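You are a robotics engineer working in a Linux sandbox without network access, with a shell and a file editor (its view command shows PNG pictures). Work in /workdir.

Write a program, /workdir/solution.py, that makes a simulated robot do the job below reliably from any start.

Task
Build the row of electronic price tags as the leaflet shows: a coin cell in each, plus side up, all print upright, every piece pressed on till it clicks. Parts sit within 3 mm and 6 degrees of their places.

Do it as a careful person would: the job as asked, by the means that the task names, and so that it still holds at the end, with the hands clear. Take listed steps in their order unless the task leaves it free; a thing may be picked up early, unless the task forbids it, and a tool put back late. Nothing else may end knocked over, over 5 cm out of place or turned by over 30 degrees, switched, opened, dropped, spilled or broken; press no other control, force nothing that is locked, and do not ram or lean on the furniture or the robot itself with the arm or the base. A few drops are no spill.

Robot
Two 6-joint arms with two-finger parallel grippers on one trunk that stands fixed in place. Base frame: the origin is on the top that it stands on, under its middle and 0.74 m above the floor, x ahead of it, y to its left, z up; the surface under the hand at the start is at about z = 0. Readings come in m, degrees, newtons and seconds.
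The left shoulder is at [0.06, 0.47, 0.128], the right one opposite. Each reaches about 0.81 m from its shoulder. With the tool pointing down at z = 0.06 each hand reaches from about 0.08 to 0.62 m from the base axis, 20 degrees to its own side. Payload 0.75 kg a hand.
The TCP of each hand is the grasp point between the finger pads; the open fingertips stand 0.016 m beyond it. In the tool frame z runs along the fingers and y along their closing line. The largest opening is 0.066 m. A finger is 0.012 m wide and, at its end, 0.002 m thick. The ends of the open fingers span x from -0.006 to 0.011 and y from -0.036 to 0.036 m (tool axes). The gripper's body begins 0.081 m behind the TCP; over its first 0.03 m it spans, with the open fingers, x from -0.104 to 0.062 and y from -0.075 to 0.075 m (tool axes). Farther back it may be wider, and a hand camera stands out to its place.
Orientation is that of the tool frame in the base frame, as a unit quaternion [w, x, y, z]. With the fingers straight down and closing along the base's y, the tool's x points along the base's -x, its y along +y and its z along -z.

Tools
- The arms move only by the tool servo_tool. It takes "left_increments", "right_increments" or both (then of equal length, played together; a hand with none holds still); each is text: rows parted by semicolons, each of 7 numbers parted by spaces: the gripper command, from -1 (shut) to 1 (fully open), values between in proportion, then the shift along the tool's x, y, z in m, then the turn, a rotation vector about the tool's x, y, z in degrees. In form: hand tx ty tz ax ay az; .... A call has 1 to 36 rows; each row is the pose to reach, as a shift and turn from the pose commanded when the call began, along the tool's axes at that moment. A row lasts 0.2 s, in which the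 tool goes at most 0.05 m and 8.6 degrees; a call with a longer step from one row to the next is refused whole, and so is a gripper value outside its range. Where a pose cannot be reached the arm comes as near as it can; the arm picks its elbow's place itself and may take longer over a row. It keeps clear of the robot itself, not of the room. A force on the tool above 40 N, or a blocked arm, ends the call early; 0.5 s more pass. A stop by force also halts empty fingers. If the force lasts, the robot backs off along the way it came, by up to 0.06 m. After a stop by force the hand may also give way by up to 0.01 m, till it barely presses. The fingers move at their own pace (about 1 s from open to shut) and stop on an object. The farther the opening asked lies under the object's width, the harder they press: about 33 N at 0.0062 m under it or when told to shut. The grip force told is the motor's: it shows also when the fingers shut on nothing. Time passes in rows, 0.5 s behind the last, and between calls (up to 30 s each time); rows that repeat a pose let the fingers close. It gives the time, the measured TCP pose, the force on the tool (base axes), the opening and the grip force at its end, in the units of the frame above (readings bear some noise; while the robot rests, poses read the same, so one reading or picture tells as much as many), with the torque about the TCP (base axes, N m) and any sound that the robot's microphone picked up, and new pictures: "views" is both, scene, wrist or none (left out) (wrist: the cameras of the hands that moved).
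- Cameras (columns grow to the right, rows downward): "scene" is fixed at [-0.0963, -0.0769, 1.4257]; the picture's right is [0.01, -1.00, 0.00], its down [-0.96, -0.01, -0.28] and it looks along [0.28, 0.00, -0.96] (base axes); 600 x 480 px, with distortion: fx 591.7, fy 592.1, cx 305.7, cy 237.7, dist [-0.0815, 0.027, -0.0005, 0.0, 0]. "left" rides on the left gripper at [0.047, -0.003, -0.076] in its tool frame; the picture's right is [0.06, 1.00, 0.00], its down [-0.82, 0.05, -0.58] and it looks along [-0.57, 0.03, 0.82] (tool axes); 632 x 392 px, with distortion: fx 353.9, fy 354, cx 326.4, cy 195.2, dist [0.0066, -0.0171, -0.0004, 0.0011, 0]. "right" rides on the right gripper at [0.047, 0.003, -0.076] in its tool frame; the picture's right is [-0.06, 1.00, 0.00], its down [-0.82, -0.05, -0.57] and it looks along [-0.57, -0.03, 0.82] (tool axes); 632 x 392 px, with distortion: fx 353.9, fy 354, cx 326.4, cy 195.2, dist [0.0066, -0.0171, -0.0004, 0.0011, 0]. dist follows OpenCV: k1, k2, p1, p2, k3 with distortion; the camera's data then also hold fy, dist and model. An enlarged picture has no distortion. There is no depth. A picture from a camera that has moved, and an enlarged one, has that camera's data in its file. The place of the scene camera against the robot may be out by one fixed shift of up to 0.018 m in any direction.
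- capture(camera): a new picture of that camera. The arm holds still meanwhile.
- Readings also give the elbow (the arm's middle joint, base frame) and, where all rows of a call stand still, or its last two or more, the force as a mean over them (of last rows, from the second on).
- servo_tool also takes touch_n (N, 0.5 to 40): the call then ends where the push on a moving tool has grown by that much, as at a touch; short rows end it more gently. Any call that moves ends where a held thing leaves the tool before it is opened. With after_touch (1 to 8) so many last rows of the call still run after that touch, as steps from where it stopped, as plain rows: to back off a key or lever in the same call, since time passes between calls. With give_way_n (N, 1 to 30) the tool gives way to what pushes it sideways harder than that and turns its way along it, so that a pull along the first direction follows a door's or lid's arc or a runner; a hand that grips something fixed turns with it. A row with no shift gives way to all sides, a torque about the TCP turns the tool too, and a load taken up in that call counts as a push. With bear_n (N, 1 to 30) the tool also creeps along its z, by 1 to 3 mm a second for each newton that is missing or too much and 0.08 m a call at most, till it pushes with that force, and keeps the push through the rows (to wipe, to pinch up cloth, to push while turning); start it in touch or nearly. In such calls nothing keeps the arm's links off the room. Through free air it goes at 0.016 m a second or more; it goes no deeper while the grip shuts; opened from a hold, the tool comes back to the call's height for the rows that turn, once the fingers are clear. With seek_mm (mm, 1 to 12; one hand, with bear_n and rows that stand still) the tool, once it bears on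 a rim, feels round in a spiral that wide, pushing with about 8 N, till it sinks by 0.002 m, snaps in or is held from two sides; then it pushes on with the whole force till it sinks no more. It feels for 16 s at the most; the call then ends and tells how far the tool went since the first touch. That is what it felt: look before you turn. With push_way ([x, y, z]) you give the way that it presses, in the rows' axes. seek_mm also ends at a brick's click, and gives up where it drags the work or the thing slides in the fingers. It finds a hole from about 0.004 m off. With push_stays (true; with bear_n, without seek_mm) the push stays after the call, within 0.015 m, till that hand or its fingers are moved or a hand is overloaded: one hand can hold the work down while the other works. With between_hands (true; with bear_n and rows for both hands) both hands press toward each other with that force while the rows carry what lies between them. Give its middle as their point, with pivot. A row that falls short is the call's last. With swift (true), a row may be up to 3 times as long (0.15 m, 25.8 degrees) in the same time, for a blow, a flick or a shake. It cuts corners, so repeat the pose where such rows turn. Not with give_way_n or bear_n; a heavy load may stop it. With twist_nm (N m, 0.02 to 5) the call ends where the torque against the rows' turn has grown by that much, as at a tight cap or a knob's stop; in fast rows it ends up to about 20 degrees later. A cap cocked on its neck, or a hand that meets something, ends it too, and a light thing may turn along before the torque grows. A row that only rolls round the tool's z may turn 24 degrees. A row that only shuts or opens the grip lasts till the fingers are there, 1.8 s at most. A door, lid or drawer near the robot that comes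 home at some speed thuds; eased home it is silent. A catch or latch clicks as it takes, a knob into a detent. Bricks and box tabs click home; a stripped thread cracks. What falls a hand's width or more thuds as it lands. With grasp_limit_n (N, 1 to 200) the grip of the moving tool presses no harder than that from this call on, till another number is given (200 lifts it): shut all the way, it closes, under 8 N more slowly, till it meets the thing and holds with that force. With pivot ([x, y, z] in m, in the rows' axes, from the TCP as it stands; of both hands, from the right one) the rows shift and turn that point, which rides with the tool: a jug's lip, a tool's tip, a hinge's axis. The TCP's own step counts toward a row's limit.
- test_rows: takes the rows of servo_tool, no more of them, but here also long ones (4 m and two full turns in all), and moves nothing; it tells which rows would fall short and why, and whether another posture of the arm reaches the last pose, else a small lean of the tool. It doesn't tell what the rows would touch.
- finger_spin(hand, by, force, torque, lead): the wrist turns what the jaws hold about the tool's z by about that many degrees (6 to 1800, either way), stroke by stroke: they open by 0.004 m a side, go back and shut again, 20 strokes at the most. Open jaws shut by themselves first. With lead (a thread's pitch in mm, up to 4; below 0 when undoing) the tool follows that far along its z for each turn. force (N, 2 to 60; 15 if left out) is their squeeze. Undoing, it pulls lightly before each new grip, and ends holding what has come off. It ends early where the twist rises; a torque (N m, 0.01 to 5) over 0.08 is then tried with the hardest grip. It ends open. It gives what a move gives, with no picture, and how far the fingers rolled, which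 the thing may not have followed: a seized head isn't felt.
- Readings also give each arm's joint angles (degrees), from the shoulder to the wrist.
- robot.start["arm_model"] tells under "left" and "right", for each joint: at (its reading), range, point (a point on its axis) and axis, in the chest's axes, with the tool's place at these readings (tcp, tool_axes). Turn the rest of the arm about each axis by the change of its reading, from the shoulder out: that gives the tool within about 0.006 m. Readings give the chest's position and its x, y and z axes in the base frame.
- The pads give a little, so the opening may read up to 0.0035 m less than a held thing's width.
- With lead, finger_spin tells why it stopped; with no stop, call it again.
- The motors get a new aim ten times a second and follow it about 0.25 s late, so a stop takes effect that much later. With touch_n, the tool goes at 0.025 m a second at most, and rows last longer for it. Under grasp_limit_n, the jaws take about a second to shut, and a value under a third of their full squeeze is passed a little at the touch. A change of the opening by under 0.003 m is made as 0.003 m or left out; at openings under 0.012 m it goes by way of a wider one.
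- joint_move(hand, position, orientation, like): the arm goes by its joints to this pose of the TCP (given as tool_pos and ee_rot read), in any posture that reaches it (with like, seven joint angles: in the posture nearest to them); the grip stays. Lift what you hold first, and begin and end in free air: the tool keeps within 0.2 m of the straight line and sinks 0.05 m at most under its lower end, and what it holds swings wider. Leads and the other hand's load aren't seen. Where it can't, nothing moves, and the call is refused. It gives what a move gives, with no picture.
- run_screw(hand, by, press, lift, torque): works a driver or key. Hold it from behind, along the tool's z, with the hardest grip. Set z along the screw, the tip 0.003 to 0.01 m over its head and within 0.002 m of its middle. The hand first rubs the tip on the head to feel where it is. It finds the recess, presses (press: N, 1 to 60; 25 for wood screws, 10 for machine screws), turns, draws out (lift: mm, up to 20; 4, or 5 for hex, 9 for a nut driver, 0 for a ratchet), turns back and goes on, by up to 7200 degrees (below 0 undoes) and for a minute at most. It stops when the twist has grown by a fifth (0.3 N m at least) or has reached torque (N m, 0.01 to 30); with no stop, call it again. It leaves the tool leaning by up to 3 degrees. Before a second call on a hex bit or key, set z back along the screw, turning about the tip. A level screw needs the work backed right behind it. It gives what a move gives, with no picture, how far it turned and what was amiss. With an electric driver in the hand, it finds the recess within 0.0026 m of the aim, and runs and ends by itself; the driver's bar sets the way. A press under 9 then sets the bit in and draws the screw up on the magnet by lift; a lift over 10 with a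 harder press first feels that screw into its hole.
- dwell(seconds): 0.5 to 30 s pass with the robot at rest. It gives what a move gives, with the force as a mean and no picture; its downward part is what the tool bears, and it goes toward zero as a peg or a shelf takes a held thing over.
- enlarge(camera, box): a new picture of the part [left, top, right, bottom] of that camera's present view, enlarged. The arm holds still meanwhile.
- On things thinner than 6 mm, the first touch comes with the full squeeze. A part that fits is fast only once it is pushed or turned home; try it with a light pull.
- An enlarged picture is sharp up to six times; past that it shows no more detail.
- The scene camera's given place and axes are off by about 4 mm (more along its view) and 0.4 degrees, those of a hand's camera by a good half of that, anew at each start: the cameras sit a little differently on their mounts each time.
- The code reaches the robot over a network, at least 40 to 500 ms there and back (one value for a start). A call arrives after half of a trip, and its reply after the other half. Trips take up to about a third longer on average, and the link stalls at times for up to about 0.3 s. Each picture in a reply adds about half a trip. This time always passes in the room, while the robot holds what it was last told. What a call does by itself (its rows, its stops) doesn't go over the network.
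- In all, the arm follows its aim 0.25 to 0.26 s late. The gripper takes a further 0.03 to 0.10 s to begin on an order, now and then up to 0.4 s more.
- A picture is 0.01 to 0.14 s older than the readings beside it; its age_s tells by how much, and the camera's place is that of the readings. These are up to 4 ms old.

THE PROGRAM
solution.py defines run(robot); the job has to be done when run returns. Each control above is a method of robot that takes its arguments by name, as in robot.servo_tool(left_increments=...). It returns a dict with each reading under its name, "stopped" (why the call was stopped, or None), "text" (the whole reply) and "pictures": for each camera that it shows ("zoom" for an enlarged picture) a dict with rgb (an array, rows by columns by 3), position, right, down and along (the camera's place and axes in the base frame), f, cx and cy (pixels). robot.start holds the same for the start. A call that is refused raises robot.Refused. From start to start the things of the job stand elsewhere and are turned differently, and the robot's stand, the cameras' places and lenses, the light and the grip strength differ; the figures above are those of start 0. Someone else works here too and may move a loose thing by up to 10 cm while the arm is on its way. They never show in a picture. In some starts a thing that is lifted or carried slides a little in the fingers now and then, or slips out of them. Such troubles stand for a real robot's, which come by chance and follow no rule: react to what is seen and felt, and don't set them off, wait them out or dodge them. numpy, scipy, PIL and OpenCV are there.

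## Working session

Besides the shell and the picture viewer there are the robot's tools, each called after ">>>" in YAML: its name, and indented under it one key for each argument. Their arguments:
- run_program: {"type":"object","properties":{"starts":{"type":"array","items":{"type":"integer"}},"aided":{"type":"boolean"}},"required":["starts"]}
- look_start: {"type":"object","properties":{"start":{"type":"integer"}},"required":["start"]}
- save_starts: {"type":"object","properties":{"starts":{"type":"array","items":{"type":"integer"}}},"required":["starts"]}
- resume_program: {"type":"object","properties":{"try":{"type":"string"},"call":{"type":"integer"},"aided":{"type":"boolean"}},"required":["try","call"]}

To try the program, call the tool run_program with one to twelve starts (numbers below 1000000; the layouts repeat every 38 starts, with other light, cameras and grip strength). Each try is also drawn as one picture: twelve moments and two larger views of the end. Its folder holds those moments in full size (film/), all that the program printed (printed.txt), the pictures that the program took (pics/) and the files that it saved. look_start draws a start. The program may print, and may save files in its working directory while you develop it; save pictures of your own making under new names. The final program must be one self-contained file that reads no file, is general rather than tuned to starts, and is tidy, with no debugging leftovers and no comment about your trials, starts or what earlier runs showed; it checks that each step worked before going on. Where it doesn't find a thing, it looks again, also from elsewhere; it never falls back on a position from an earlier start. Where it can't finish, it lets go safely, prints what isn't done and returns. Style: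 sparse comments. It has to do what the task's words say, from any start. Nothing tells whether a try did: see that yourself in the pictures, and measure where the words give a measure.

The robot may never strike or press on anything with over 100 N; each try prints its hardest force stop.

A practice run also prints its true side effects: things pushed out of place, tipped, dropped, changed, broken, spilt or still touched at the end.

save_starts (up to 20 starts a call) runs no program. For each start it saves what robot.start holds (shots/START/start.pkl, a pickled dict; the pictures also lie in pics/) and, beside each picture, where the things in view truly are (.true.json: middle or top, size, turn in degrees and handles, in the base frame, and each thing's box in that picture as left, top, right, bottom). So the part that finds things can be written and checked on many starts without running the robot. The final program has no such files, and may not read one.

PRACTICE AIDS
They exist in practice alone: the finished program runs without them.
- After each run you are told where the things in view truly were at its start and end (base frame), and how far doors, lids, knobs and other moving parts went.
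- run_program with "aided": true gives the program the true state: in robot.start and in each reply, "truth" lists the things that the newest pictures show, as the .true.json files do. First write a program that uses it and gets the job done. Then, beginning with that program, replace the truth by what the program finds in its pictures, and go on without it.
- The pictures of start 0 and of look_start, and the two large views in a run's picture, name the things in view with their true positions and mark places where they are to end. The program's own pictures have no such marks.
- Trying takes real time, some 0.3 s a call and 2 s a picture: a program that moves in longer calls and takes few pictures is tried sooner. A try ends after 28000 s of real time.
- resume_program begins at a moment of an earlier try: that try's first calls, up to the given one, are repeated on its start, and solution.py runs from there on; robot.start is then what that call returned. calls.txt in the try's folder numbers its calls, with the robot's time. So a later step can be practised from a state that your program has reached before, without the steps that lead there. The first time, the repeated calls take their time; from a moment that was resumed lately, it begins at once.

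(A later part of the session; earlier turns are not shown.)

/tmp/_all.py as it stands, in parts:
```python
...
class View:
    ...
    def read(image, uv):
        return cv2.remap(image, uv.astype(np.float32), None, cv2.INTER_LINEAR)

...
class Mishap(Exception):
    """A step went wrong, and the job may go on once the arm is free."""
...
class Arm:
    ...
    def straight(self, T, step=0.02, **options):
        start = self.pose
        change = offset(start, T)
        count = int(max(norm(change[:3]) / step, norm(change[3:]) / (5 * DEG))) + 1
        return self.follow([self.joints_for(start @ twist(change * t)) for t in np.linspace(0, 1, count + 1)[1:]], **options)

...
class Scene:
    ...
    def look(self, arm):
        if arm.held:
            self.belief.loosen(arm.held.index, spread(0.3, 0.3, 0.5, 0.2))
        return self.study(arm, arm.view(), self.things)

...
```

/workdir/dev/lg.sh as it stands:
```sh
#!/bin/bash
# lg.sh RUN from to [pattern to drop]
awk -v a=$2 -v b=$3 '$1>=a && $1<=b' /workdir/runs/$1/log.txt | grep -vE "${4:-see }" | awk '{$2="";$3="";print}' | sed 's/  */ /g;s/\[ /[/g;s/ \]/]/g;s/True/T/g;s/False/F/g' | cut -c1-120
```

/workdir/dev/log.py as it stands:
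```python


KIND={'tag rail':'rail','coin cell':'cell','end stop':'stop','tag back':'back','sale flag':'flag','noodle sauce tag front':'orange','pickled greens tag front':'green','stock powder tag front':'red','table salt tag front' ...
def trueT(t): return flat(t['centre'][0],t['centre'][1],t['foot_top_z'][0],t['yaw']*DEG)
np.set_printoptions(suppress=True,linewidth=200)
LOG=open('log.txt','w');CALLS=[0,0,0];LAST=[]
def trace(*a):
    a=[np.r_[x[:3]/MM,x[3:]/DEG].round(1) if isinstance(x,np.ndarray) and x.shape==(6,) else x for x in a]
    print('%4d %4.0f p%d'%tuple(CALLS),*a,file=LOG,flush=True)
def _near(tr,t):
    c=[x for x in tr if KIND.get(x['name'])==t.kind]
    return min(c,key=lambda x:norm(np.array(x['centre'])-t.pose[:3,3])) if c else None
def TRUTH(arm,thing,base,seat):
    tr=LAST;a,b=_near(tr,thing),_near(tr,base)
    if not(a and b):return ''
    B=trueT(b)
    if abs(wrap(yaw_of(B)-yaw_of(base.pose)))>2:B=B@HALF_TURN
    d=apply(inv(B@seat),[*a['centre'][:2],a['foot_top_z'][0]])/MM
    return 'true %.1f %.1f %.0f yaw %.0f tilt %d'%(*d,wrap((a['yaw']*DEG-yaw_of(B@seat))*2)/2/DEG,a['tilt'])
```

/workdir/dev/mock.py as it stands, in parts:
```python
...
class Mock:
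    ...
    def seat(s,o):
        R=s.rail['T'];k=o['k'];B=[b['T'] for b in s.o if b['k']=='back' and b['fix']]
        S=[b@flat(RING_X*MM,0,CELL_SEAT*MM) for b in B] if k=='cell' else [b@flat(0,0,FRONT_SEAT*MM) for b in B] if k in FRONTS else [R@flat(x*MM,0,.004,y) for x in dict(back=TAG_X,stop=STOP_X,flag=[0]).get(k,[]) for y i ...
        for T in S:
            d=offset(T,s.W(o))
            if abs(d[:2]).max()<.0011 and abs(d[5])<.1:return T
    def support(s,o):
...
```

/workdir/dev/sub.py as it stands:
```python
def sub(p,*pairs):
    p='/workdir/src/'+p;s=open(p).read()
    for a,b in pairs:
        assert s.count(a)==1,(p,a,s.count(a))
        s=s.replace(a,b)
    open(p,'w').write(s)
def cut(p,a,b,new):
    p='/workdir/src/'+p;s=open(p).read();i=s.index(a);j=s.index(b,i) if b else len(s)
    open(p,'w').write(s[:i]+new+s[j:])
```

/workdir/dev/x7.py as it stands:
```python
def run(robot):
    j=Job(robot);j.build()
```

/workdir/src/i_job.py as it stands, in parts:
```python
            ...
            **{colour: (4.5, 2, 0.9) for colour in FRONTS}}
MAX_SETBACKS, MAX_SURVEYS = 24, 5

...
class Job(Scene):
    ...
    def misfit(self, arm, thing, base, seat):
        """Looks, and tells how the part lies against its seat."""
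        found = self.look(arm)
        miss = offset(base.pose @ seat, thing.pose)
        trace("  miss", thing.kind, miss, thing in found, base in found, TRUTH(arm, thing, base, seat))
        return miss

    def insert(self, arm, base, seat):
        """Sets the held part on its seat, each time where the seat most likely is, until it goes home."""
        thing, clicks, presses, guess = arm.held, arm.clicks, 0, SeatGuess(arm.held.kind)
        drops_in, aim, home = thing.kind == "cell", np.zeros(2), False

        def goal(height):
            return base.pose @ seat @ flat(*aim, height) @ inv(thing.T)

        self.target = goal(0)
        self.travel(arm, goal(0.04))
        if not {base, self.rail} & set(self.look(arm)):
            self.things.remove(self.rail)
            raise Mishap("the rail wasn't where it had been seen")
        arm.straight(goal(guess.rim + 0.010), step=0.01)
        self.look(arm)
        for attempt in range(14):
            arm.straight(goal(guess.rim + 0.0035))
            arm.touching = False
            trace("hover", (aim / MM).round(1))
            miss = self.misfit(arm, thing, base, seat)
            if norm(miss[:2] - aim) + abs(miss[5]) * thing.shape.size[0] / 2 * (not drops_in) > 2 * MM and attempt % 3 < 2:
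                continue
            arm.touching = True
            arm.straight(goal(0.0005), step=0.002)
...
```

```bash
cd /workdir/dev; cat > _e.py <<'EOF'
from sub import *
sub('i_job.py',
('''        if not {base, self.rail} & set(self.look(arm)):
            self.things.remove(self.rail)
            raise Mishap("the rail wasn't where it had been seen")
        arm.straight(goal(guess.rim + 0.010), step=0.01)
        self.look(arm)
''','''        found = self.look(arm)
        arm.straight(goal(guess.rim + 0.012), step=0.01)
        if not any(other is self.rail or other.seat is not None for other in found + self.look(arm)):
            self.things.remove(self.rail)
            raise Mishap("the rail wasn't where it had been seen")
'''))
s=open('mock.py').read()
s=s.replace("and abs(d[5])<.1:return T","and (abs(d[5])<.1 or k=='cell'):return T")
open('mock.py','w').write(s)
EOF
python3 _e.py; cd ..; sed -i 's/^MAX_SETBACKS, MAX_SURVEYS = 24, 5/MAX_SETBACKS, MAX_SURVEYS = 6, 5/' src/i_job.py; dev/build.sh dev/log.py dev/x7.py dev/rec.py; timeout 560 python3 dev/mock.py 0 2>&1 | tail -20; grep -E "PLAN|RELAY|MISHAP|SEATED|LOSE" /tmp/mock/log.txt | tail -n +10| cut -c1-110
```

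```text
1490 solution.py

Traceback (most recent call last):
  File "/workdir/dev/mock.py", line 101, in <module>
    m=Mock(int(sys.argv[1]),*(list(map(float,sys.argv[2:]))+[0,0])[:2]);t0=time.time();run(m)
                                                                                       ~~~^^^
  File "/workdir/solution.py", line 1490, in run
    _run(r)
    ~~~~^^^
  File "/workdir/solution.py", line 1458, in run
    j=Job(robot);j.build()
                 ~~~~~~~^^
  File "/workdir/solution.py", line 1436, in build
    self.stages()
    ~~~~~~~~~~~^^
  File "/workdir/solution.py", line 1428, in stages
    self.fill([("cell", back, flat(RING_X * MM, 0, CELL_SEAT * MM)) for back in backs])
    ~~~~~~~~~^^^^^^^^^^^^^^^^^^^^^^^^^^^^^^^^^^^^^^^^^^^^^^^^^^^^^^^^^^^^^^^^^^^^^^^^^^
  File "/workdir/solution.py", line 1420, in fill
    raise GiveUp(f"too many steps failed; the last: {mishap}")
GiveUp: too many steps failed; the last: a cell part didn't go home
 131  214 p49 RELAY -0.61 left [ 0.12 -0.04  0.  ]
 150  241 p55 PLAN back [ 0.12  -0.04   0.001] 0.135 right -0.03
 239  354 p90 MISHAP a back part didn't go home
 239  354 p90 PLAN back [ 0.378 -0.188  0.009] 0.135 right 0.0
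 263  386 p99 SEATED back 0 1
 263  386 p99 PLAN cell [0.266 0.027 0.014] -0.012 right -0.2
 350  490 p134 SEATED cell 13 0
 350  490 p134 PLAN cell [ 0.27  -0.023  0.014] -0.012 right -0.2
 437  591 p169 MISHAP a cell part didn't go home
 437  591 p169 PLAN cell [ 0.379 -0.099  0.012] -0.012 right -0.2
 448  607 p173 MISHAP a grasp missed
 448  607 p173 PLAN cell [ 0.273 -0.072  0.014] -0.012 right -0.2
 529  706 p206 MISHAP a cell part didn't go home
 529  706 p206 PLAN cell [ 0.377 -0.176  0.015] -0.012 right -0.2
 616  811 p241 MISHAP a cell part didn't go home
 616  811 p241 PLAN cell [0.261 0.078 0.013] -0.012 left -0.2
 704  923 p276 MISHAP a cell part didn't go home
```

```bash
cd /workdir; awk '$1>=150 && $1<=300' /tmp/mock/log.txt | grep -v "see " | cut -c1-130 | sed -n '1,30p;62,100p'
```

```text
 150  241 p55 PLAN back [ 0.12  -0.04   0.001] 0.135 right -0.03
 154  253 p56 pick miss back [ 0.8  0.4 50.8  0.3 -0.  -0.1]
 156  255 p57 pick miss back [ 0.2 -0.3 19.5 -0.1 -0.1 -0.1]
 158  257 p58 pick miss back [-0.3  0.5  0.2  0.  -0.1  0.1]
 159  259 p58 shut 0.037
 161  260 p59 held [ 0.3  0.  -0.2  0.1  0.2 -0.1]
 164  266 p60    lost rail 1.0 21
 167  269 p61 hover [0. 0.]
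 168  269 p62   miss back [ 0.4  0.2  6.5  0.   0.  -0. ] True True true 0.4 0.3 7 yaw -0 tilt 0
 171  274 p63   miss back [ 0.1  0.1  2.7  0.1  0.3 -0.1] True True true 0.1 0.1 2 yaw -0 tilt 0
 171  274 p63 down 0.12
 172  275 p63 hover [-0.5 -0.2]
 173  275 p64   miss back [-0.4 -0.3  6.4 -0.1 -0.  -0. ] True True true -0.5 -0.3 6 yaw 0 tilt 0
 176  280 p65   miss back [-0.5  0.4  2.5  0.1  0.1  0. ] True True true -0.6 0.4 2 yaw 0 tilt 0
 176  280 p65 down 0.08
 177  281 p65 hover [ 1.  -0.2]
 178  281 p66   miss back [ 0.6 -0.7  6.1 -0.  -0.   0. ] True True true 0.6 -0.7 6 yaw 0 tilt 0
 181  286 p67   miss back [ 1.2 -0.3  2.5  0.1  0.1 -0.1] True True true 1.3 -0.3 2 yaw -0 tilt 0
 181  286 p67 down 0.03
 182  287 p67 hover [-1.  -0.5]
 183  287 p68   miss back [-0.6 -0.6  5.8 -0.1 -0.2  0. ] True True true -0.5 -0.6 6 yaw 0 tilt 0
 186  291 p69   miss back [-0.8 -0.4  2.4  0.1  0.1 -0. ] True True true -0.8 -0.3 2 yaw 0 tilt 0
 186  291 p69 down 0.03
 187  293 p69 hover [0.8 0.2]
 188  293 p70   miss back [ 0.8 -0.   5.9 -0.2 -0.1  0. ] True True true 0.8 0.0 6 yaw 0 tilt 0
 191  297 p71   miss back [ 0.6  0.1  2.4  0.1  0.  -0. ] True True true 0.7 0.1 2 yaw 0 tilt 0
 191  297 p71 down 0.02
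 192  299 p71 hover [-1.8  0. ]
 193  299 p72   miss back [-1.4 -0.3  5.7 -0.1 -0.1  0. ] True True true -1.5 -0.3 6 yaw 0 tilt 0
 196  303 p73   miss back [-1.7 -0.1  2.4  0.1  0.1  0. ] True True true -1.8 -0.1 2 yaw 0 tilt 0
 236  351 p89   miss back [ 1.1  0.8  2.2 -0.1 -0.1 -0. ] True True true 1.1 0.8 2 yaw -0 tilt 0
 236  351 p89 down 0.01
 239  354 p90   miss back [ 1.   0.8  1.4 -0.3  0.1 -0. ] True True true 1.1 0.8 1 yaw -0 tilt 0
 239  354 p90 MISHAP a back part didn't go home
 239  354 p90 PLAN back [ 0.378 -0.188  0.009] 0.135 right 0.0
 242  362 p91 pick miss back [-0.6 -0.1 50.  -0.2 -0.   0. ]
 244  364 p92 pick miss back [ 0.4 -0.3 20.   0.1 -0.   0.1]
 246  366 p93 pick miss back [ 0.  -0.  -0.   0.1 -0.   0. ]
 247  367 p93 shut 0.037
 249  369 p94 held [ 0.   0.  -0.   0.2  0.1 -0. ]
 254  374 p96 hover [0. 0.]
 255  374 p97   miss back [ 0.1 -0.3  6.   0.1 -0.1 -0. ] True True true 0.1 -0.3 6 yaw -0 tilt 0
 258  378 p98   miss back [-0.1  0.2  2.3 -0.2 -0.  -0. ] True True true -0.2 0.2 2 yaw -0 tilt 0
 258  378 p98 down 0.32
 259  381 p98 !! servo_tool None heard: snap
 259  381 p98 push 15 [0, 0, 0] 1 [-0.  0. -0. -0. -0. -0.]
 263  386 p99   miss back [ 0.  0.  0.  0.  0. -0.] True True true 0.0 0.0 0 yaw 0 tilt 0
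 263  386 p99 SEATED back 0 1
 263  386 p99 PLAN cell [0.266 0.027 0.014] -0.012 right -0.2
 266  391 p100 pick miss cell [ 0.1  0.9 49.8 -0.4  0.2 -0.3]
 268  393 p101 pick miss cell [-0.3  0.6 20.2  0.2  0.1 -0. ]
 270  395 p102 pick miss cell [-0.3  0.2  0.   0.   0.  -0.1]
 271  396 p102 shut 0.023399999999999997
 273  398 p103 held [ 0.1 -0.2 -0.1  0.2  0.2  0.1]
 278  404 p105 hover [0. 0.]
 279  404 p106   miss cell [-0.2 -0.8  7.5  7.9 -1.2 -0.4] True True true -0.2 -0.6 8 yaw -0 tilt 0
 282  409 p107   miss cell [ 0.3  0.4  2.6 -1.9 -0.3  0. ] True True true 0.2 0.2 3 yaw 0 tilt 0
 282  409 p107 down 0.09
 283  410 p107 hover [-0.5 -0.2]
 284  410 p108   miss cell [-0.6  0.2  6.9 -0.3  0.1  0. ] True True true -0.7 0.1 7 yaw 0 tilt 0
 287  415 p109   miss cell [-0.7 -0.4  2.5 -0.3 -0.3 -0. ] True True true -0.7 -0.6 3 yaw 0 tilt 0
 287  415 p109 down 0.05
 288  416 p109 hover [ 0.8 -0.2]
 289  416 p110   miss cell [ 0.5 -0.5  6.5 -0.   0.1 -0.1] True True true 0.4 -0.6 7 yaw 0 tilt 0
 292  421 p111   miss cell [ 0.9 -0.8  2.4 -0.1  0.4 -0. ] True True true 0.9 -1.0 3 yaw 0 tilt 0
 292  421 p111 down 0.02
 293  422 p111 hover [-0.8  0.2]
 294  422 p112   miss cell [-1.  -0.1  6.7 -0.  -0.1  0.1] True True true -1.0 -0.3 7 yaw 0 tilt 0
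 297  427 p113   miss cell [-1.  -0.1  2.5 -0.1 -0.   0. ] True True true -1.1 -0.3 3 yaw 0 tilt 0
```

>>> run_program:
  starts: [0]
  aided: true

```text
start 0: the program crashed; ended at 1066 s after 797 calls; force stops 0; side effects: tag back is still touched; picture: runs/019_start0/film.png
truly, at the start (base frame, m): tag rail middle [0.383, -0.052, 0.007], turned -92.0 degrees; coin cell middle [0.261, 0.078, 0.016], turned -85.0 degrees; coin cell middle [0.266, 0.028, 0.016], turned -85.0 degrees; coin cell middle [0.27, -0.022, 0.016], turned -85.0 degrees; coin cell middle [0.274, -0.071, 0.016], turned -85.0 degrees; end stop middle [0.173, 0.005, 0.008], turned -115.0 degrees; tag back middle [0.428, 0.277, 0.006], turned -83.0 degrees; noodle sauce tag front middle [0.255, -0.454, 0.005], turned 165.0 degrees; tag back middle [0.118, 0.196, 0.006], turned 153.0 degrees; pickled greens tag front middle [0.234, -0.349, 0.005], turned 151.0 degrees; sale flag middle [0.255, -0.266, 0.008], turned 105.0 degrees; tag back middle [0.274, 0.255, 0.006], turned -49.0 degrees; stock powder tag front middle [0.446, -0.45, 0.005], turned 175.0 degrees; tag back middle [0.128, 0.31, 0.006], turned -36.0 degrees; table salt tag front middle [0.141, -0.194, 0.005], turned 8.0 degrees; end stop middle [0.287, -0.137, 0.008], turned 32.0 degrees
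truly, at the end (base frame, m): tag rail middle [0.386, -0.049, 0.007], turned -92.0 degrees; coin cell middle [0.392, 0.097, 0.013], turned -89.0 degrees; coin cell middle [0.384, -0.094, 0.013], turned -92.0 degrees; coin cell middle [0.38, -0.172, 0.013], turned -93.0 degrees; coin cell middle [0.389, 0.019, 0.013], turned -92.0 degrees; end stop middle [0.173, 0.005, 0.008], turned -115.0 degrees; tag back middle [0.392, 0.085, 0.013], turned -93.0 degrees; noodle sauce tag front middle [0.255, -0.454, 0.005], turned 165.0 degrees; tag back middle [0.384, -0.106, 0.013], turned -92.0 degrees; pickled greens tag front middle [0.234, -0.349, 0.005], turned 151.0 degrees; sale flag middle [0.255, -0.266, 0.008], turned 105.0 degrees; tag back middle [0.388, 0.008, 0.013], turned -92.0 degrees; stock powder tag front middle [0.446, -0.45, 0.005], turned 175.0 degrees; tag back middle [0.38, -0.184, 0.013], turned -93.0 degrees; table salt tag front middle [0.141, -0.194, 0.005], turned 8.0 degrees; end stop middle [0.287, -0.137, 0.008], turned 32.0 degrees
Traceback (most recent call last):
  File "solution.py", line 1414, in fill
    self.advance(todo)
    ~~~~~~~~~~~~^^^^^^
  File "solution.py", line 1400, in advance
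    self.pick(arm, thing, G)
    ~~~~~~~~~^^^^^^^^^^^^^^^
  File "solution.py", line 1260, in pick
    raise Mishap("a grasp missed")
<run_path>.Mishap: a grasp missed

During handling of the above exception, another exception occurred:

Traceback (most recent call last):
  File "solution.py", line 1490, in run
    _run(r)
    ~~~~^^^
  File "solution.py", line 1458, in run
    j=Job(robot);j.build()
                 ~~~~~~~^^
  File "solution.py", line 1436, in build
    self.stages()
    ~~~~~~~~~~~^^
  File "solution.py", line 1428, in stages
    self.fill([("cell", back, flat(RING_X * MM, 0, CELL_SEAT * MM)) for back in backs])
    ~~~~~~~~~^^^^^^^^^^^^^^^^^^^^^^^^^^^^^^^^^^^^^^^^^^^^^^^^^^^^^^^^^^^^^^^^^^^^^^^^^^
  File "solution.py", line 1420, in fill
    raise GiveUp(f"too many steps failed; the last: {mishap}")
<run_path>.GiveUp: too many steps failed; the last: a grasp missed
```

```bash
cd /workdir; grep -E "PLAN|RELAY|MISHAP|SEATED|LOSE" runs/019_start0/log.txt | cut -c1-110; dev/lg.sh 019_start0 33 130 "see |lost|pick miss"
```

```text
  32  108 p14 PLAN back [0.431 0.275 0.001] -0.135 left 0.0
  60  163 p24 SEATED back 0 1
  60  163 p24 PLAN back [0.276 0.253 0.001] -0.057 left -0.22
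  85  192 p33 SEATED back 0 1
  85  192 p33 PLAN back [ 0.12   0.194 -0.   ] 0.057 left -9.0
  85  192 p33 RELAY -0.22 left [ 0.12 -0.04  0.  ]
 103  221 p39 PLAN back [ 0.119 -0.04   0.001] 0.057 right -0.01
 132  264 p49 SEATED back 1 1
 132  264 p49 PLAN back [0.131 0.308 0.002] 0.135 right -9.0
 132  264 p49 RELAY -0.68 left [ 0.12 -0.04  0.  ]
 151  292 p55 PLAN back [ 0.121 -0.039  0.001] 0.135 right 0.0
 177  331 p64 SEATED back 0 1
 177  331 p64 PLAN cell [0.266 0.027 0.015] -0.012 right -0.2
 269  431 p102 MISHAP a cell part didn't go home
 269  431 p102 PLAN cell [ 0.386 -0.092  0.022] -0.012 right -0.2
 291  459 p111 SEATED cell 0 0
 291  459 p111 PLAN cell [ 0.272 -0.024  0.014] -0.012 right -0.2
 377  560 p146 MISHAP a cell part didn't go home
 377  560 p146 PLAN cell [ 0.381 -0.177  0.014] -0.012 right -0.2
 414  603 p162 SEATED cell 1 0
 414  603 p162 PLAN cell [0.263 0.076 0.015] -0.012 left -0.2
 498  700 p196 SEATED cell 13 0
 498  700 p196 PLAN cell [ 0.275 -0.074  0.015] -0.012 left -9.2
 498  700 p196 RELAY -0.39 right [ 0.12 -0.04  0.  ]
 522  735 p205 PLAN cell [ 0.12  -0.039  0.   ] -0.012 left -0.2
 612  846 p241 MISHAP a cell part didn't go home
 612  846 p241 PLAN cell [0.391 0.095 0.017] -0.012 left -0.2
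 699  946 p276 MISHAP a cell part didn't go home
 699  946 p276 PLAN cell [0.393 0.095 0.016] -0.012 left -0.9
 786 1050 p311 MISHAP a cell part didn't go home
 786 1050 p311 PLAN cell [0.39  0.017 0.015] -0.012 left -0.34
 797 1066 p315 MISHAP a grasp missed
42 shut 0.0372
44 held [1.2 0.1 0.9 0.5 -0.1 0.1]
50 hover [0. 0.]
51 miss back [-0.9 -0.5 7.4 0. -0. 0.1] T T true -1.1 0.3 7 yaw 0 tilt 0
54 miss back [0.2 0.1 1.2 0.2 -0.3 0.1] T T true -0.1 0.3 1 yaw 0 tilt 0
54 down 0.95
55 push 15 [4.02, -4.39, 18.88] 0 [-0.2 0.3 0.1 -0.2 -0.1 0.1]
56 !! servo_tool None heard: snap
56 push 20 [1.46, -2.4, 22.82] 1 [0. 0.2 0.7 -0.3 0. 0.1]
60 miss back [-0. 0. 0.2 0.2 0.1 0.] T T true -0.1 0.3 0 yaw 0 tilt 0
60 SEATED back 0 1
60 PLAN back [0.276 0.253 0.001] -0.057 left -0.22
68 shut 0.0369
70 held [-0.2 0.7 -0.4 0.2 0.2 -0.2]
76 hover [0. 0.]
77 miss back [-0.6 0.1 6.9 0.1 0.2 0.2] T T true -1.0 -0.0 7 yaw 0 tilt 0
80 miss back [0.1 0.1 0.9 0.1 -0.3 0.2] T T true -0.1 1.0 1 yaw 0 tilt 0
80 down 0.98
81 !! servo_tool None heard: snap
81 push 15 [3.69, -5.02, 18.15] 1 [0.2 -0. 1.1 -0. -0. 0.]
85 miss back [0.2 -0. -0.2 -0. 0. 0.2] T T true -0.0 0.0 0 yaw 0 tilt 0
85 SEATED back 0 1
85 PLAN back [0.12 0.194 -0.] 0.057 left -9.0
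85 RELAY -0.22 left [0.12 -0.04 0.]
93 shut 0.0369
95 held [0.6 0.4 -0.6 -0. 0. -0.3]
103 PLAN back [0.119 -0.04 0.001] 0.057 right -0.01
112 shut 0.0369
114 held [-0.8 -0.3 0.4 -0.2 -0.3 -0.4]
120 hover [0. 0.]
121 miss back [1.7 -2.4 6.7 -0.1 -0.2 -0.1] T T true 1.1 -2.0 7 yaw 0 tilt 0
122 hover [0. 0.]
123 miss back [0.3 -1.4 7.1 0.1 -0.1 -0.1] T T true 0.1 -1.0 7 yaw 0 tilt 0
126 miss back [-0.2 0.2 1.2 0.2 -0. 0.] T T true 0.0 -0.0 1 yaw 0 tilt 0
126 down 0.96
127 push 15 [-1.61, -1.4, 18.25] 0 [-0.5 -0.2 0.3 -0. -0.2 0.]
128 !! servo_tool None heard: snap
128 push 20 [-0.65, -0.82, 21.9] 1 [-0.3 -0.4 1.9 -0.1 -0.1 -0.1]
```

```bash
cd /workdir; dev/lg.sh 019_start0 177 400 "see |lost|pick miss|hover|down" | awk 'NR<=24 || (NR>=34 && NR<=66)'
```

```text
177 miss back [0.4 -0.1 -0.3 0.2 0.1 -0.1] T T true 0.1 -0.3 0 yaw 0 tilt 0
177 SEATED back 0 1
177 PLAN cell [0.266 0.027 0.015] -0.012 right -0.2
196 shut 0.0229
198 held [0.1 -0.2 2.9 -1.1 -0.1 -0.1]
204 miss cell [1.9 1.8 7.5 0.6 0.2 -0.1] T T true 1.9 1.6 8 yaw 0 tilt 1
206 miss cell [1.2 0.8 7.3 0.1 0.1 0.1] T T true 1.0 0.6 7 yaw 0 tilt 1
209 miss cell [-0.3 1.8 5.9 0.2 0.3 0.] T T true -0.1 1.6 6 yaw 0 tilt 1
211 miss cell [-0.2 0.9 6.4 -0.1 0.2 -0.2] T T true -0.0 0.6 6 yaw 0 tilt 1
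214 miss cell [-1.4 1.7 6.1 0.3 0.5 -0.2] T T true -1.1 1.5 6 yaw 0 tilt 1
216 miss cell [-0.5 0.6 7. -0.2 0.2 -0.1] T T true -0.0 0.6 7 yaw 0 tilt 1
219 miss cell [-2.5 1.7 6.3 0.3 0.8 -0.] T T true -2.1 2.5 6 yaw 0 tilt 0
221 miss cell [-1.8 1.2 6.6 0.2 0.6 0.] T T true -2.1 1.5 6 yaw 0 tilt 1
223 miss cell [-1.8 1.1 6.6 0.2 0.5 -0.] T T true -2.1 1.5 6 yaw 0 tilt 1
226 miss cell [-2.2 1.4 6.4 0.5 0.7 0.1] T T true -2.1 1.5 6 yaw 0 tilt 1
228 miss cell [-1.2 0.6 6.8 0.1 0.3 0.1] T T true -1.0 0.5 6 yaw 0 tilt 1
231 miss cell [-2.5 1.7 6.4 0.4 0.7 0.2] T T true -2.1 2.5 6 yaw 0 tilt 1
233 miss cell [-0.5 0.1 7.2 -0.3 0. -0.2] T T true -0.0 0.6 6 yaw -1 tilt 1
236 miss cell [-2.5 1.7 6.6 0.4 0.8 -0.] T T true -2.1 2.5 6 yaw 0 tilt 1
238 miss cell [-0.5 0.1 7.2 -0.2 0.1 -0.1] T T true -1.0 0.5 6 yaw 0 tilt 1
241 miss cell [-2. 1.3 6.8 0.2 0.7 0.1] T T true -2.1 2.5 6 yaw 0 tilt 1
243 miss cell [-0.8 0.5 7. 0.1 0.2 0.] T T true -1.1 1.5 6 yaw 0 tilt 1
246 miss cell [-1.8 1.6 6.6 0.6 0.7 0.] T T true -2.1 2.5 6 yaw 0 tilt 1
248 miss cell [-0.2 0.3 7.1 -0.1 0. 0.] T T true -0.0 0.6 6 yaw 0 tilt 1
269 PLAN cell [0.386 -0.092 0.022] -0.012 right -0.2
277 shut 0.0229
279 held [0.3 -0.9 -1.1 -1.8 -1.7 1.1]
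285 miss cell [-1. -0.4 6.9 0.2 0.4 -0.3] T T true -1.0 -1.5 6 yaw 0 tilt 1
288 miss cell [0.8 -0.1 0.6 0.6 0. 0.2] T T true 0.0 -0.4 0 yaw 1 tilt 0
291 miss cell [0.6 -0.1 0.5 0.3 0.5 0.4] T T true 0.0 -0.4 0 yaw 1 tilt 0
291 SEATED cell 0 0
291 PLAN cell [0.272 -0.024 0.014] -0.012 right -0.2
301 shut 0.0229
303 held [0.2 -1.1 -0.2 -0.7 -1.4 0.5]
309 miss cell [0.2 -1.4 7.4 -1.1 -0. -0.4] T T true 0.0 -0.4 7 yaw -1 tilt 2
312 miss cell [-1.2 0.5 1.9 -0.4 -0.1 -0.2] T T true -1.0 0.5 2 yaw 0 tilt 1
314 miss cell [-0.1 0.5 6.8 -0.2 0.3 -0.1] T T true -0.0 0.6 6 yaw 0 tilt 1
317 miss cell [-0.9 1.4 2. -0. 0.1 -0.3] T T true -1.1 1.5 2 yaw 0 tilt 0
319 miss cell [0.3 1.5 6.4 -0.2 0.3 -0.] T T true -0.1 2.6 6 yaw 0 tilt 0
322 miss cell [0.5 1. 2.3 0.1 0.1 -0.] T T true -0.1 1.6 2 yaw 0 tilt 0
324 miss cell [0.2 -1.6 6.8 -0.1 -0.1 -0.1] T T true 0.0 -0.4 6 yaw 0 tilt 0
327 miss cell [-0.7 -0.7 2.2 0.2 0.2 0.1] T T true -1.0 -0.5 2 yaw 0 tilt 1
329 miss cell [-1.1 1. 7.1 0. 0.4 0.2] T T true -2.0 0.5 7 yaw 0 tilt 1
332 miss cell [-0.5 0.4 2.3 0.4 0.3 0.1] T T true -1.0 0.5 2 yaw 0 tilt 1
334 miss cell [-1. 0.9 6.8 0.3 0.3 0.1] T T true -1.0 0.5 6 yaw 0 tilt 1
337 miss cell [-1. 0.8 2.2 0.5 0.4 -0.] T T true -1.0 0.5 2 yaw 0 tilt 1
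339 miss cell [-0.9 0.5 7.3 -0.1 -0.1 -0.1] T T true -1.0 0.5 7 yaw 0 tilt 0
342 miss cell [-0.6 0.2 2.3 0.1 0.2 -0.] T T true -1.0 0.5 2 yaw 0 tilt 0
344 miss cell [-0.3 -0.3 8.9 -0.2 0.2 -0.] T T true -1.0 -0.5 8 yaw 0 tilt 1
347 miss cell [0.1 0.6 2.4 0.3 0.2 0.] T T true -0.0 0.6 2 yaw 0 tilt 1
349 miss cell [0.6 -0.1 6.2 0.2 0.3 0.1] T T true 0.0 -0.4 6 yaw 0 tilt 1
352 miss cell [0.2 0.2 2.3 0.4 0.2 0.1] T T true -0.0 0.6 2 yaw 0 tilt 1
354 miss cell [0.8 -0.5 7.5 -0.3 0. 0.1] T T true 0.0 -0.4 7 yaw 0 tilt 1
357 miss cell [-0.3 0.7 2.4 0.4 0.5 0.1] T T true -1.0 0.5 2 yaw 0 tilt 1
359 miss cell [0.4 -0.1 8.1 -0.1 0.2 0.] T T true 0.0 -0.4 8 yaw 0 tilt 1
362 miss cell [-0.3 0.4 2.4 0.3 0. -0.1] T T true -1.0 0.5 2 yaw 0 tilt 1
364 miss cell [-0.9 0.9 7.4 0.4 0.2 -0.] T T true -1.0 0.5 7 yaw 0 tilt 1
```

```bash
cd /workdir; cat dev/pv.py; dev/lg.sh 019_start0 190 212 "xxx"
```

```text
from lib import *
d=rundir(int(sys.argv[1])) if sys.argv[1].isdigit() else sys.argv[1];S={s['n']:s for s in steps(d)}
ims=[]
for a in sys.argv[2:]:
    n=int(a.rstrip('r'))
    while 'state' not in S[n]:n+=1
    ims.append(draw(S[n],not a.endswith('r')))
mont(ims,2 if len(ims)<=4 else 3,'/workdir/dev/m.png',1 if len(ims)<=4 else .8)
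190 see cell 0.94 83 [-0.1 0.1 0.3 0.2 0.4 0.2] 0
190 see cell 0.98 44 [-0.5 0.4 -0.8 0. 0.6 -6.6] 1
190 see cell 0.97 39 [1.2 0.6 -1.8 0.1 -1.1 0.9] 0
190 see stand 0.9 263 [-0.1 0.2 -0.6 0.3 0.3 -0.] 3
190 see back 0.84 215 [0.1 -0.4 0.3 -0.1 -0.8 -1.2] 3
190 see rail 1.0 210 [2. -7.8 5.7 1.2 -4. -6.] 2
190 pick miss cell [0.8 -0.4 -2.5 -0.5 -0.5 -0.]
192 see cell 0.96 83 [-0.1 -0.1 0.3 -0.2 0.3 0.5] 0
192 see cell 0.98 51 [0.1 -0.1 0.3 0.4 -0.4 -2.8] 0
192 see cell 0.98 46 [0.3 0.1 -0.4 0.4 0. 5.8] 1
192 see stand 0.93 256 [-0.2 0.1 -0.6 -0.1 0.2 -0.] 3
192 see back 0.86 205 [0.1 0.1 0. 0.2 -0.9 -1.] 3
192 see rail 0.99 208 [0.4 0.2 0.6 1.6 -2.1 -3.1] 5
192 pick miss cell [0.3 1.7 -3.3 0.1 -0.3 -0.2]
194 see cell 0.94 83 [0.1 -0. -0.1 0.6 -0.1 0.4] 0
194 see cell 0.98 41 [-0.6 0.2 -1. -0.6 0.9 -6.2] 0
194 see cell 0.95 37 [1.3 0.7 -1.7 0.2 -1.2 0.] 1
194 see stand 0.88 262 [0.5 0.2 -0.6 0.1 0.7 0.2] 3
194 see back 0.83 216 [0. 0.4 -0.1 0.3 -0.3 0.3] 1
194 see rail 0.99 212 [-0.1 1.5 -0.4 1.3 -1. -1.3] 3
194 pick miss cell [1.6 -0.1 -4.3 -0.4 -0.5 -0.1]
196 shut 0.0229
198 see cell 0.92 60 [1.2 -0.5 0.9 -2.6 -0.4 -0.3] 1
198 see cell 0.95 84 [-0.1 0.1 -0.3 -0.2 -0.5 0.6] 0
198 see cell 0.94 84 [-0.3 -0.1 0. -0.8 -0.8 -1.4] 1
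198 see stand 0.87 358 [-0.7 -0. -0.2 0.5 -0.4 -0.1] 8
198 see cell 0.92 83 [0.1 -0.2 0.6 -0.2 -0. -0.5] 3
198 see back 0.89 234 [0.1 0.3 -0.4 0.2 -0. -0.5] 1
198 see rail 0.98 127 [1. -3.5 3.6 1. -2.9 -3.2] 0
198 held [0.1 -0.2 2.9 -1.1 -0.1 -0.1]
200 see cell 0.83 60 [-0.1 -0.3 0.9 0. 0.9 0.3] 1
200 see back 0.92 429 [-0.1 0.6 -0.1 -0.1 -0.6 0.1] 1
200 see rail 0.92 435 [0.1 -0.5 0.8 -1.7 0.4 0.1] 9
200 see back 0.97 458 [0.2 0.3 -0.3 0.3 -0.3 -0.3] 1
200 see back 0.95 306 [-0.4 -0. 0.5 0.4 0.9 0.3] 5
202 see cell 0.65 60 [-0.1 -1.5 2.1 -4.7 -1.4 -1.4] 3
202 see back 0.9 262 [-0.3 0.3 -0.3 0.3 -0.8 -0.1] 2
202 see rail 0.86 492 [0. -0.3 0.2 -1.5 0.1 0.1] 7
202 see back 0.84 227 [0.2 0.2 -0.4 -0.2 -0.2 0.1] 1
203 hover [0. 0.]
204 see cell 0.67 60 [-0.1 -0.4 1. 1.2 1.1 0.3] 2
204 see back 0.92 271 [0.1 0. -0.1 0.3 -0.2 -0.] 0
204 see rail 0.86 451 [-0.1 -0.2 0.2 -1.2 -0.1 0.] 5
204 miss cell [1.9 1.8 7.5 0.6 0.2 -0.1] T T true 1.9 1.6 8 yaw 0 tilt 1
205 hover [0. 0.]
206 see cell 0.73 60 [-0.1 -0.4 0.7 0. 0.9 0.3] 0
206 see back 0.9 271 [-0. 0.3 -0.3 0.6 -0.4 -0.] 2
206 see rail 0.86 450 [0. -0.2 0.1 -1.3 0. 0.] 5
206 miss cell [1.2 0.8 7.3 0.1 0.1 0.1] T T true 1.0 0.6 7 yaw 0 tilt 1
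209 see cell 0.83 60 [-0. -0.3 0.7 -0.3 0. -0.] 0
209 see back 0.91 280 [-0. 0.1 -0.1 0.4 -0.4 -0.] 1
209 see rail 0.86 444 [-0.1 -0.2 0.1 -1.2 0. 0.] 5
209 miss cell [-0.3 1.8 5.9 0.2 0.3 0.] T T true -0.1 1.6 6 yaw 0 tilt 1
209 down 0.02
210 hover [0. 0.]
211 see cell 0.87 60 [-0. -0.4 0.7 -0.7 0.1 0.1] 0
211 see back 0.89 280 [0.1 0. -0.1 0.2 0.1 0.] 0
211 see rail 0.88 446 [0.1 -0. -0.1 -1.1 0.1 -0.] 4
211 miss cell [-0.2 0.9 6.4 -0.1 0.2 -0.2] T T true -0.0 0.6 6 yaw 0 tilt 1
```

```bash
cd /workdir/dev; dev=1; ./lg.sh 019_start0 177 196 "see " ; ./lg.sh 019_start0 291 303 "see "; ./lg.sh 019_start0 366 414 "see |hover|down"; python3 pv.py 19 300r 352r 377r 288r
```

```text
177 miss back [0.4 -0.1 -0.3 0.2 0.1 -0.1] T T true 0.1 -0.3 0 yaw 0 tilt 0
177 SEATED back 0 1
177 PLAN cell [0.266 0.027 0.015] -0.012 right -0.2
180 pick miss cell [0.9 1. 50.6 -0. 0.1 -0.4]
182 pick miss cell [1.4 0.2 20.1 -0.3 -0.2 0.2]
184 pick miss cell [-0.1 1.3 -0.9 -0. -0.1 -0.6]
186 pick miss cell [0.5 -0.1 -3.3 -0.3 -0.2 0.1]
188 pick miss cell [0.5 -0.2 -2.7 -0.5 -0.3 0.1]
190 pick miss cell [0.8 -0.4 -2.5 -0.5 -0.5 -0.]
192 pick miss cell [0.3 1.7 -3.3 0.1 -0.3 -0.2]
194 pick miss cell [1.6 -0.1 -4.3 -0.4 -0.5 -0.1]
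196 shut 0.0229
291 miss cell [0.6 -0.1 0.5 0.3 0.5 0.4] T T true 0.0 -0.4 0 yaw 1 tilt 0
291 SEATED cell 0 0
291 PLAN cell [0.272 -0.024 0.014] -0.012 right -0.2
294 pick miss cell [1.4 0.4 50.8 -0.2 -0.1 -0.3]
296 pick miss cell [1.2 1.3 18.7 0.1 -0.2 -0.1]
298 pick miss cell [0.9 0.6 -0.8 -0.1 -0.2 -0.2]
300 pick miss cell [0.2 1.2 0.1 -0. 0.1 -0.]
301 shut 0.0229
303 held [0.2 -1.1 -0.2 -0.7 -1.4 0.5]
367 miss cell [-0.7 0.8 2.3 0.6 0.2 0.] T T true -0.0 0.6 2 yaw 0 tilt 1
369 miss cell [-1.4 0. 8.2 0. 0.1 0.1] T T true -1.0 -0.5 8 yaw 0 tilt 1
371 miss cell [-0.4 0.1 8.4 -0.2 -0. 0.] T T true -0.0 0.6 8 yaw 0 tilt 1
374 miss cell [-0.6 0.3 2.4 0.4 0.3 -0.3] T T true -0.0 0.6 2 yaw -1 tilt 1
377 miss cell [-0.1 0.1 1.3 -0.2 0.1 -0.6] T T true -0.0 0.6 0 yaw -1 tilt 0
377 MISHAP a cell part didn't go home
377 PLAN cell [0.381 -0.177 0.014] -0.012 right -0.2
380 pick miss cell [-1.3 -0.4 53. 1.5 0.1 -0.9]
382 pick miss cell [0.1 -2. 19.8 -0.4 -0.2 0.2]
384 pick miss cell [-0.3 0.2 2.4 -0.2 -0. -0.]
386 pick miss cell [0.2 1. 1.2 0. 0. 0.]
388 pick miss cell [0.4 0.9 0.9 -0.1 0.1 -0.1]
390 pick miss cell [0.5 0.8 0.9 0.1 -0.2 -0.3]
392 pick miss cell [0.3 0.9 0.9 -0. -0. 0.]
394 pick miss cell [0.1 0.8 0.6 -0.2 0. -0.1]
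395 shut 0.0229
397 held [0.3 -1.4 -2.4 -1.1 -0.6 0.3]
403 miss cell [1.3 0.8 8.4 -5.1 2.1 -0.4] T T true 2.0 0.7 8 yaw -1 tilt 3
406 miss cell [0.3 -0.9 -1.7 5.1 -0.6 -0.2] T T true 1.0 -0.4 0 yaw -1 tilt 0
408 miss cell [-0. 0.9 8.2 -6.2 0.7 0.] T T true -0.0 0.6 7 yaw -1 tilt 4
411 miss cell [-0.3 -0.3 0.2 1. -0.7 -0.1] T T true 0.0 -0.4 0 yaw -1 tilt 0
414 miss cell [-0.3 -0.5 -0.2 -0.3 -1.2 -0.4] T T true -0.0 0.6 0 yaw -1 tilt 0
414 SEATED cell 1 0
414 PLAN cell [0.263 0.076 0.015] -0.012 left -0.2
```

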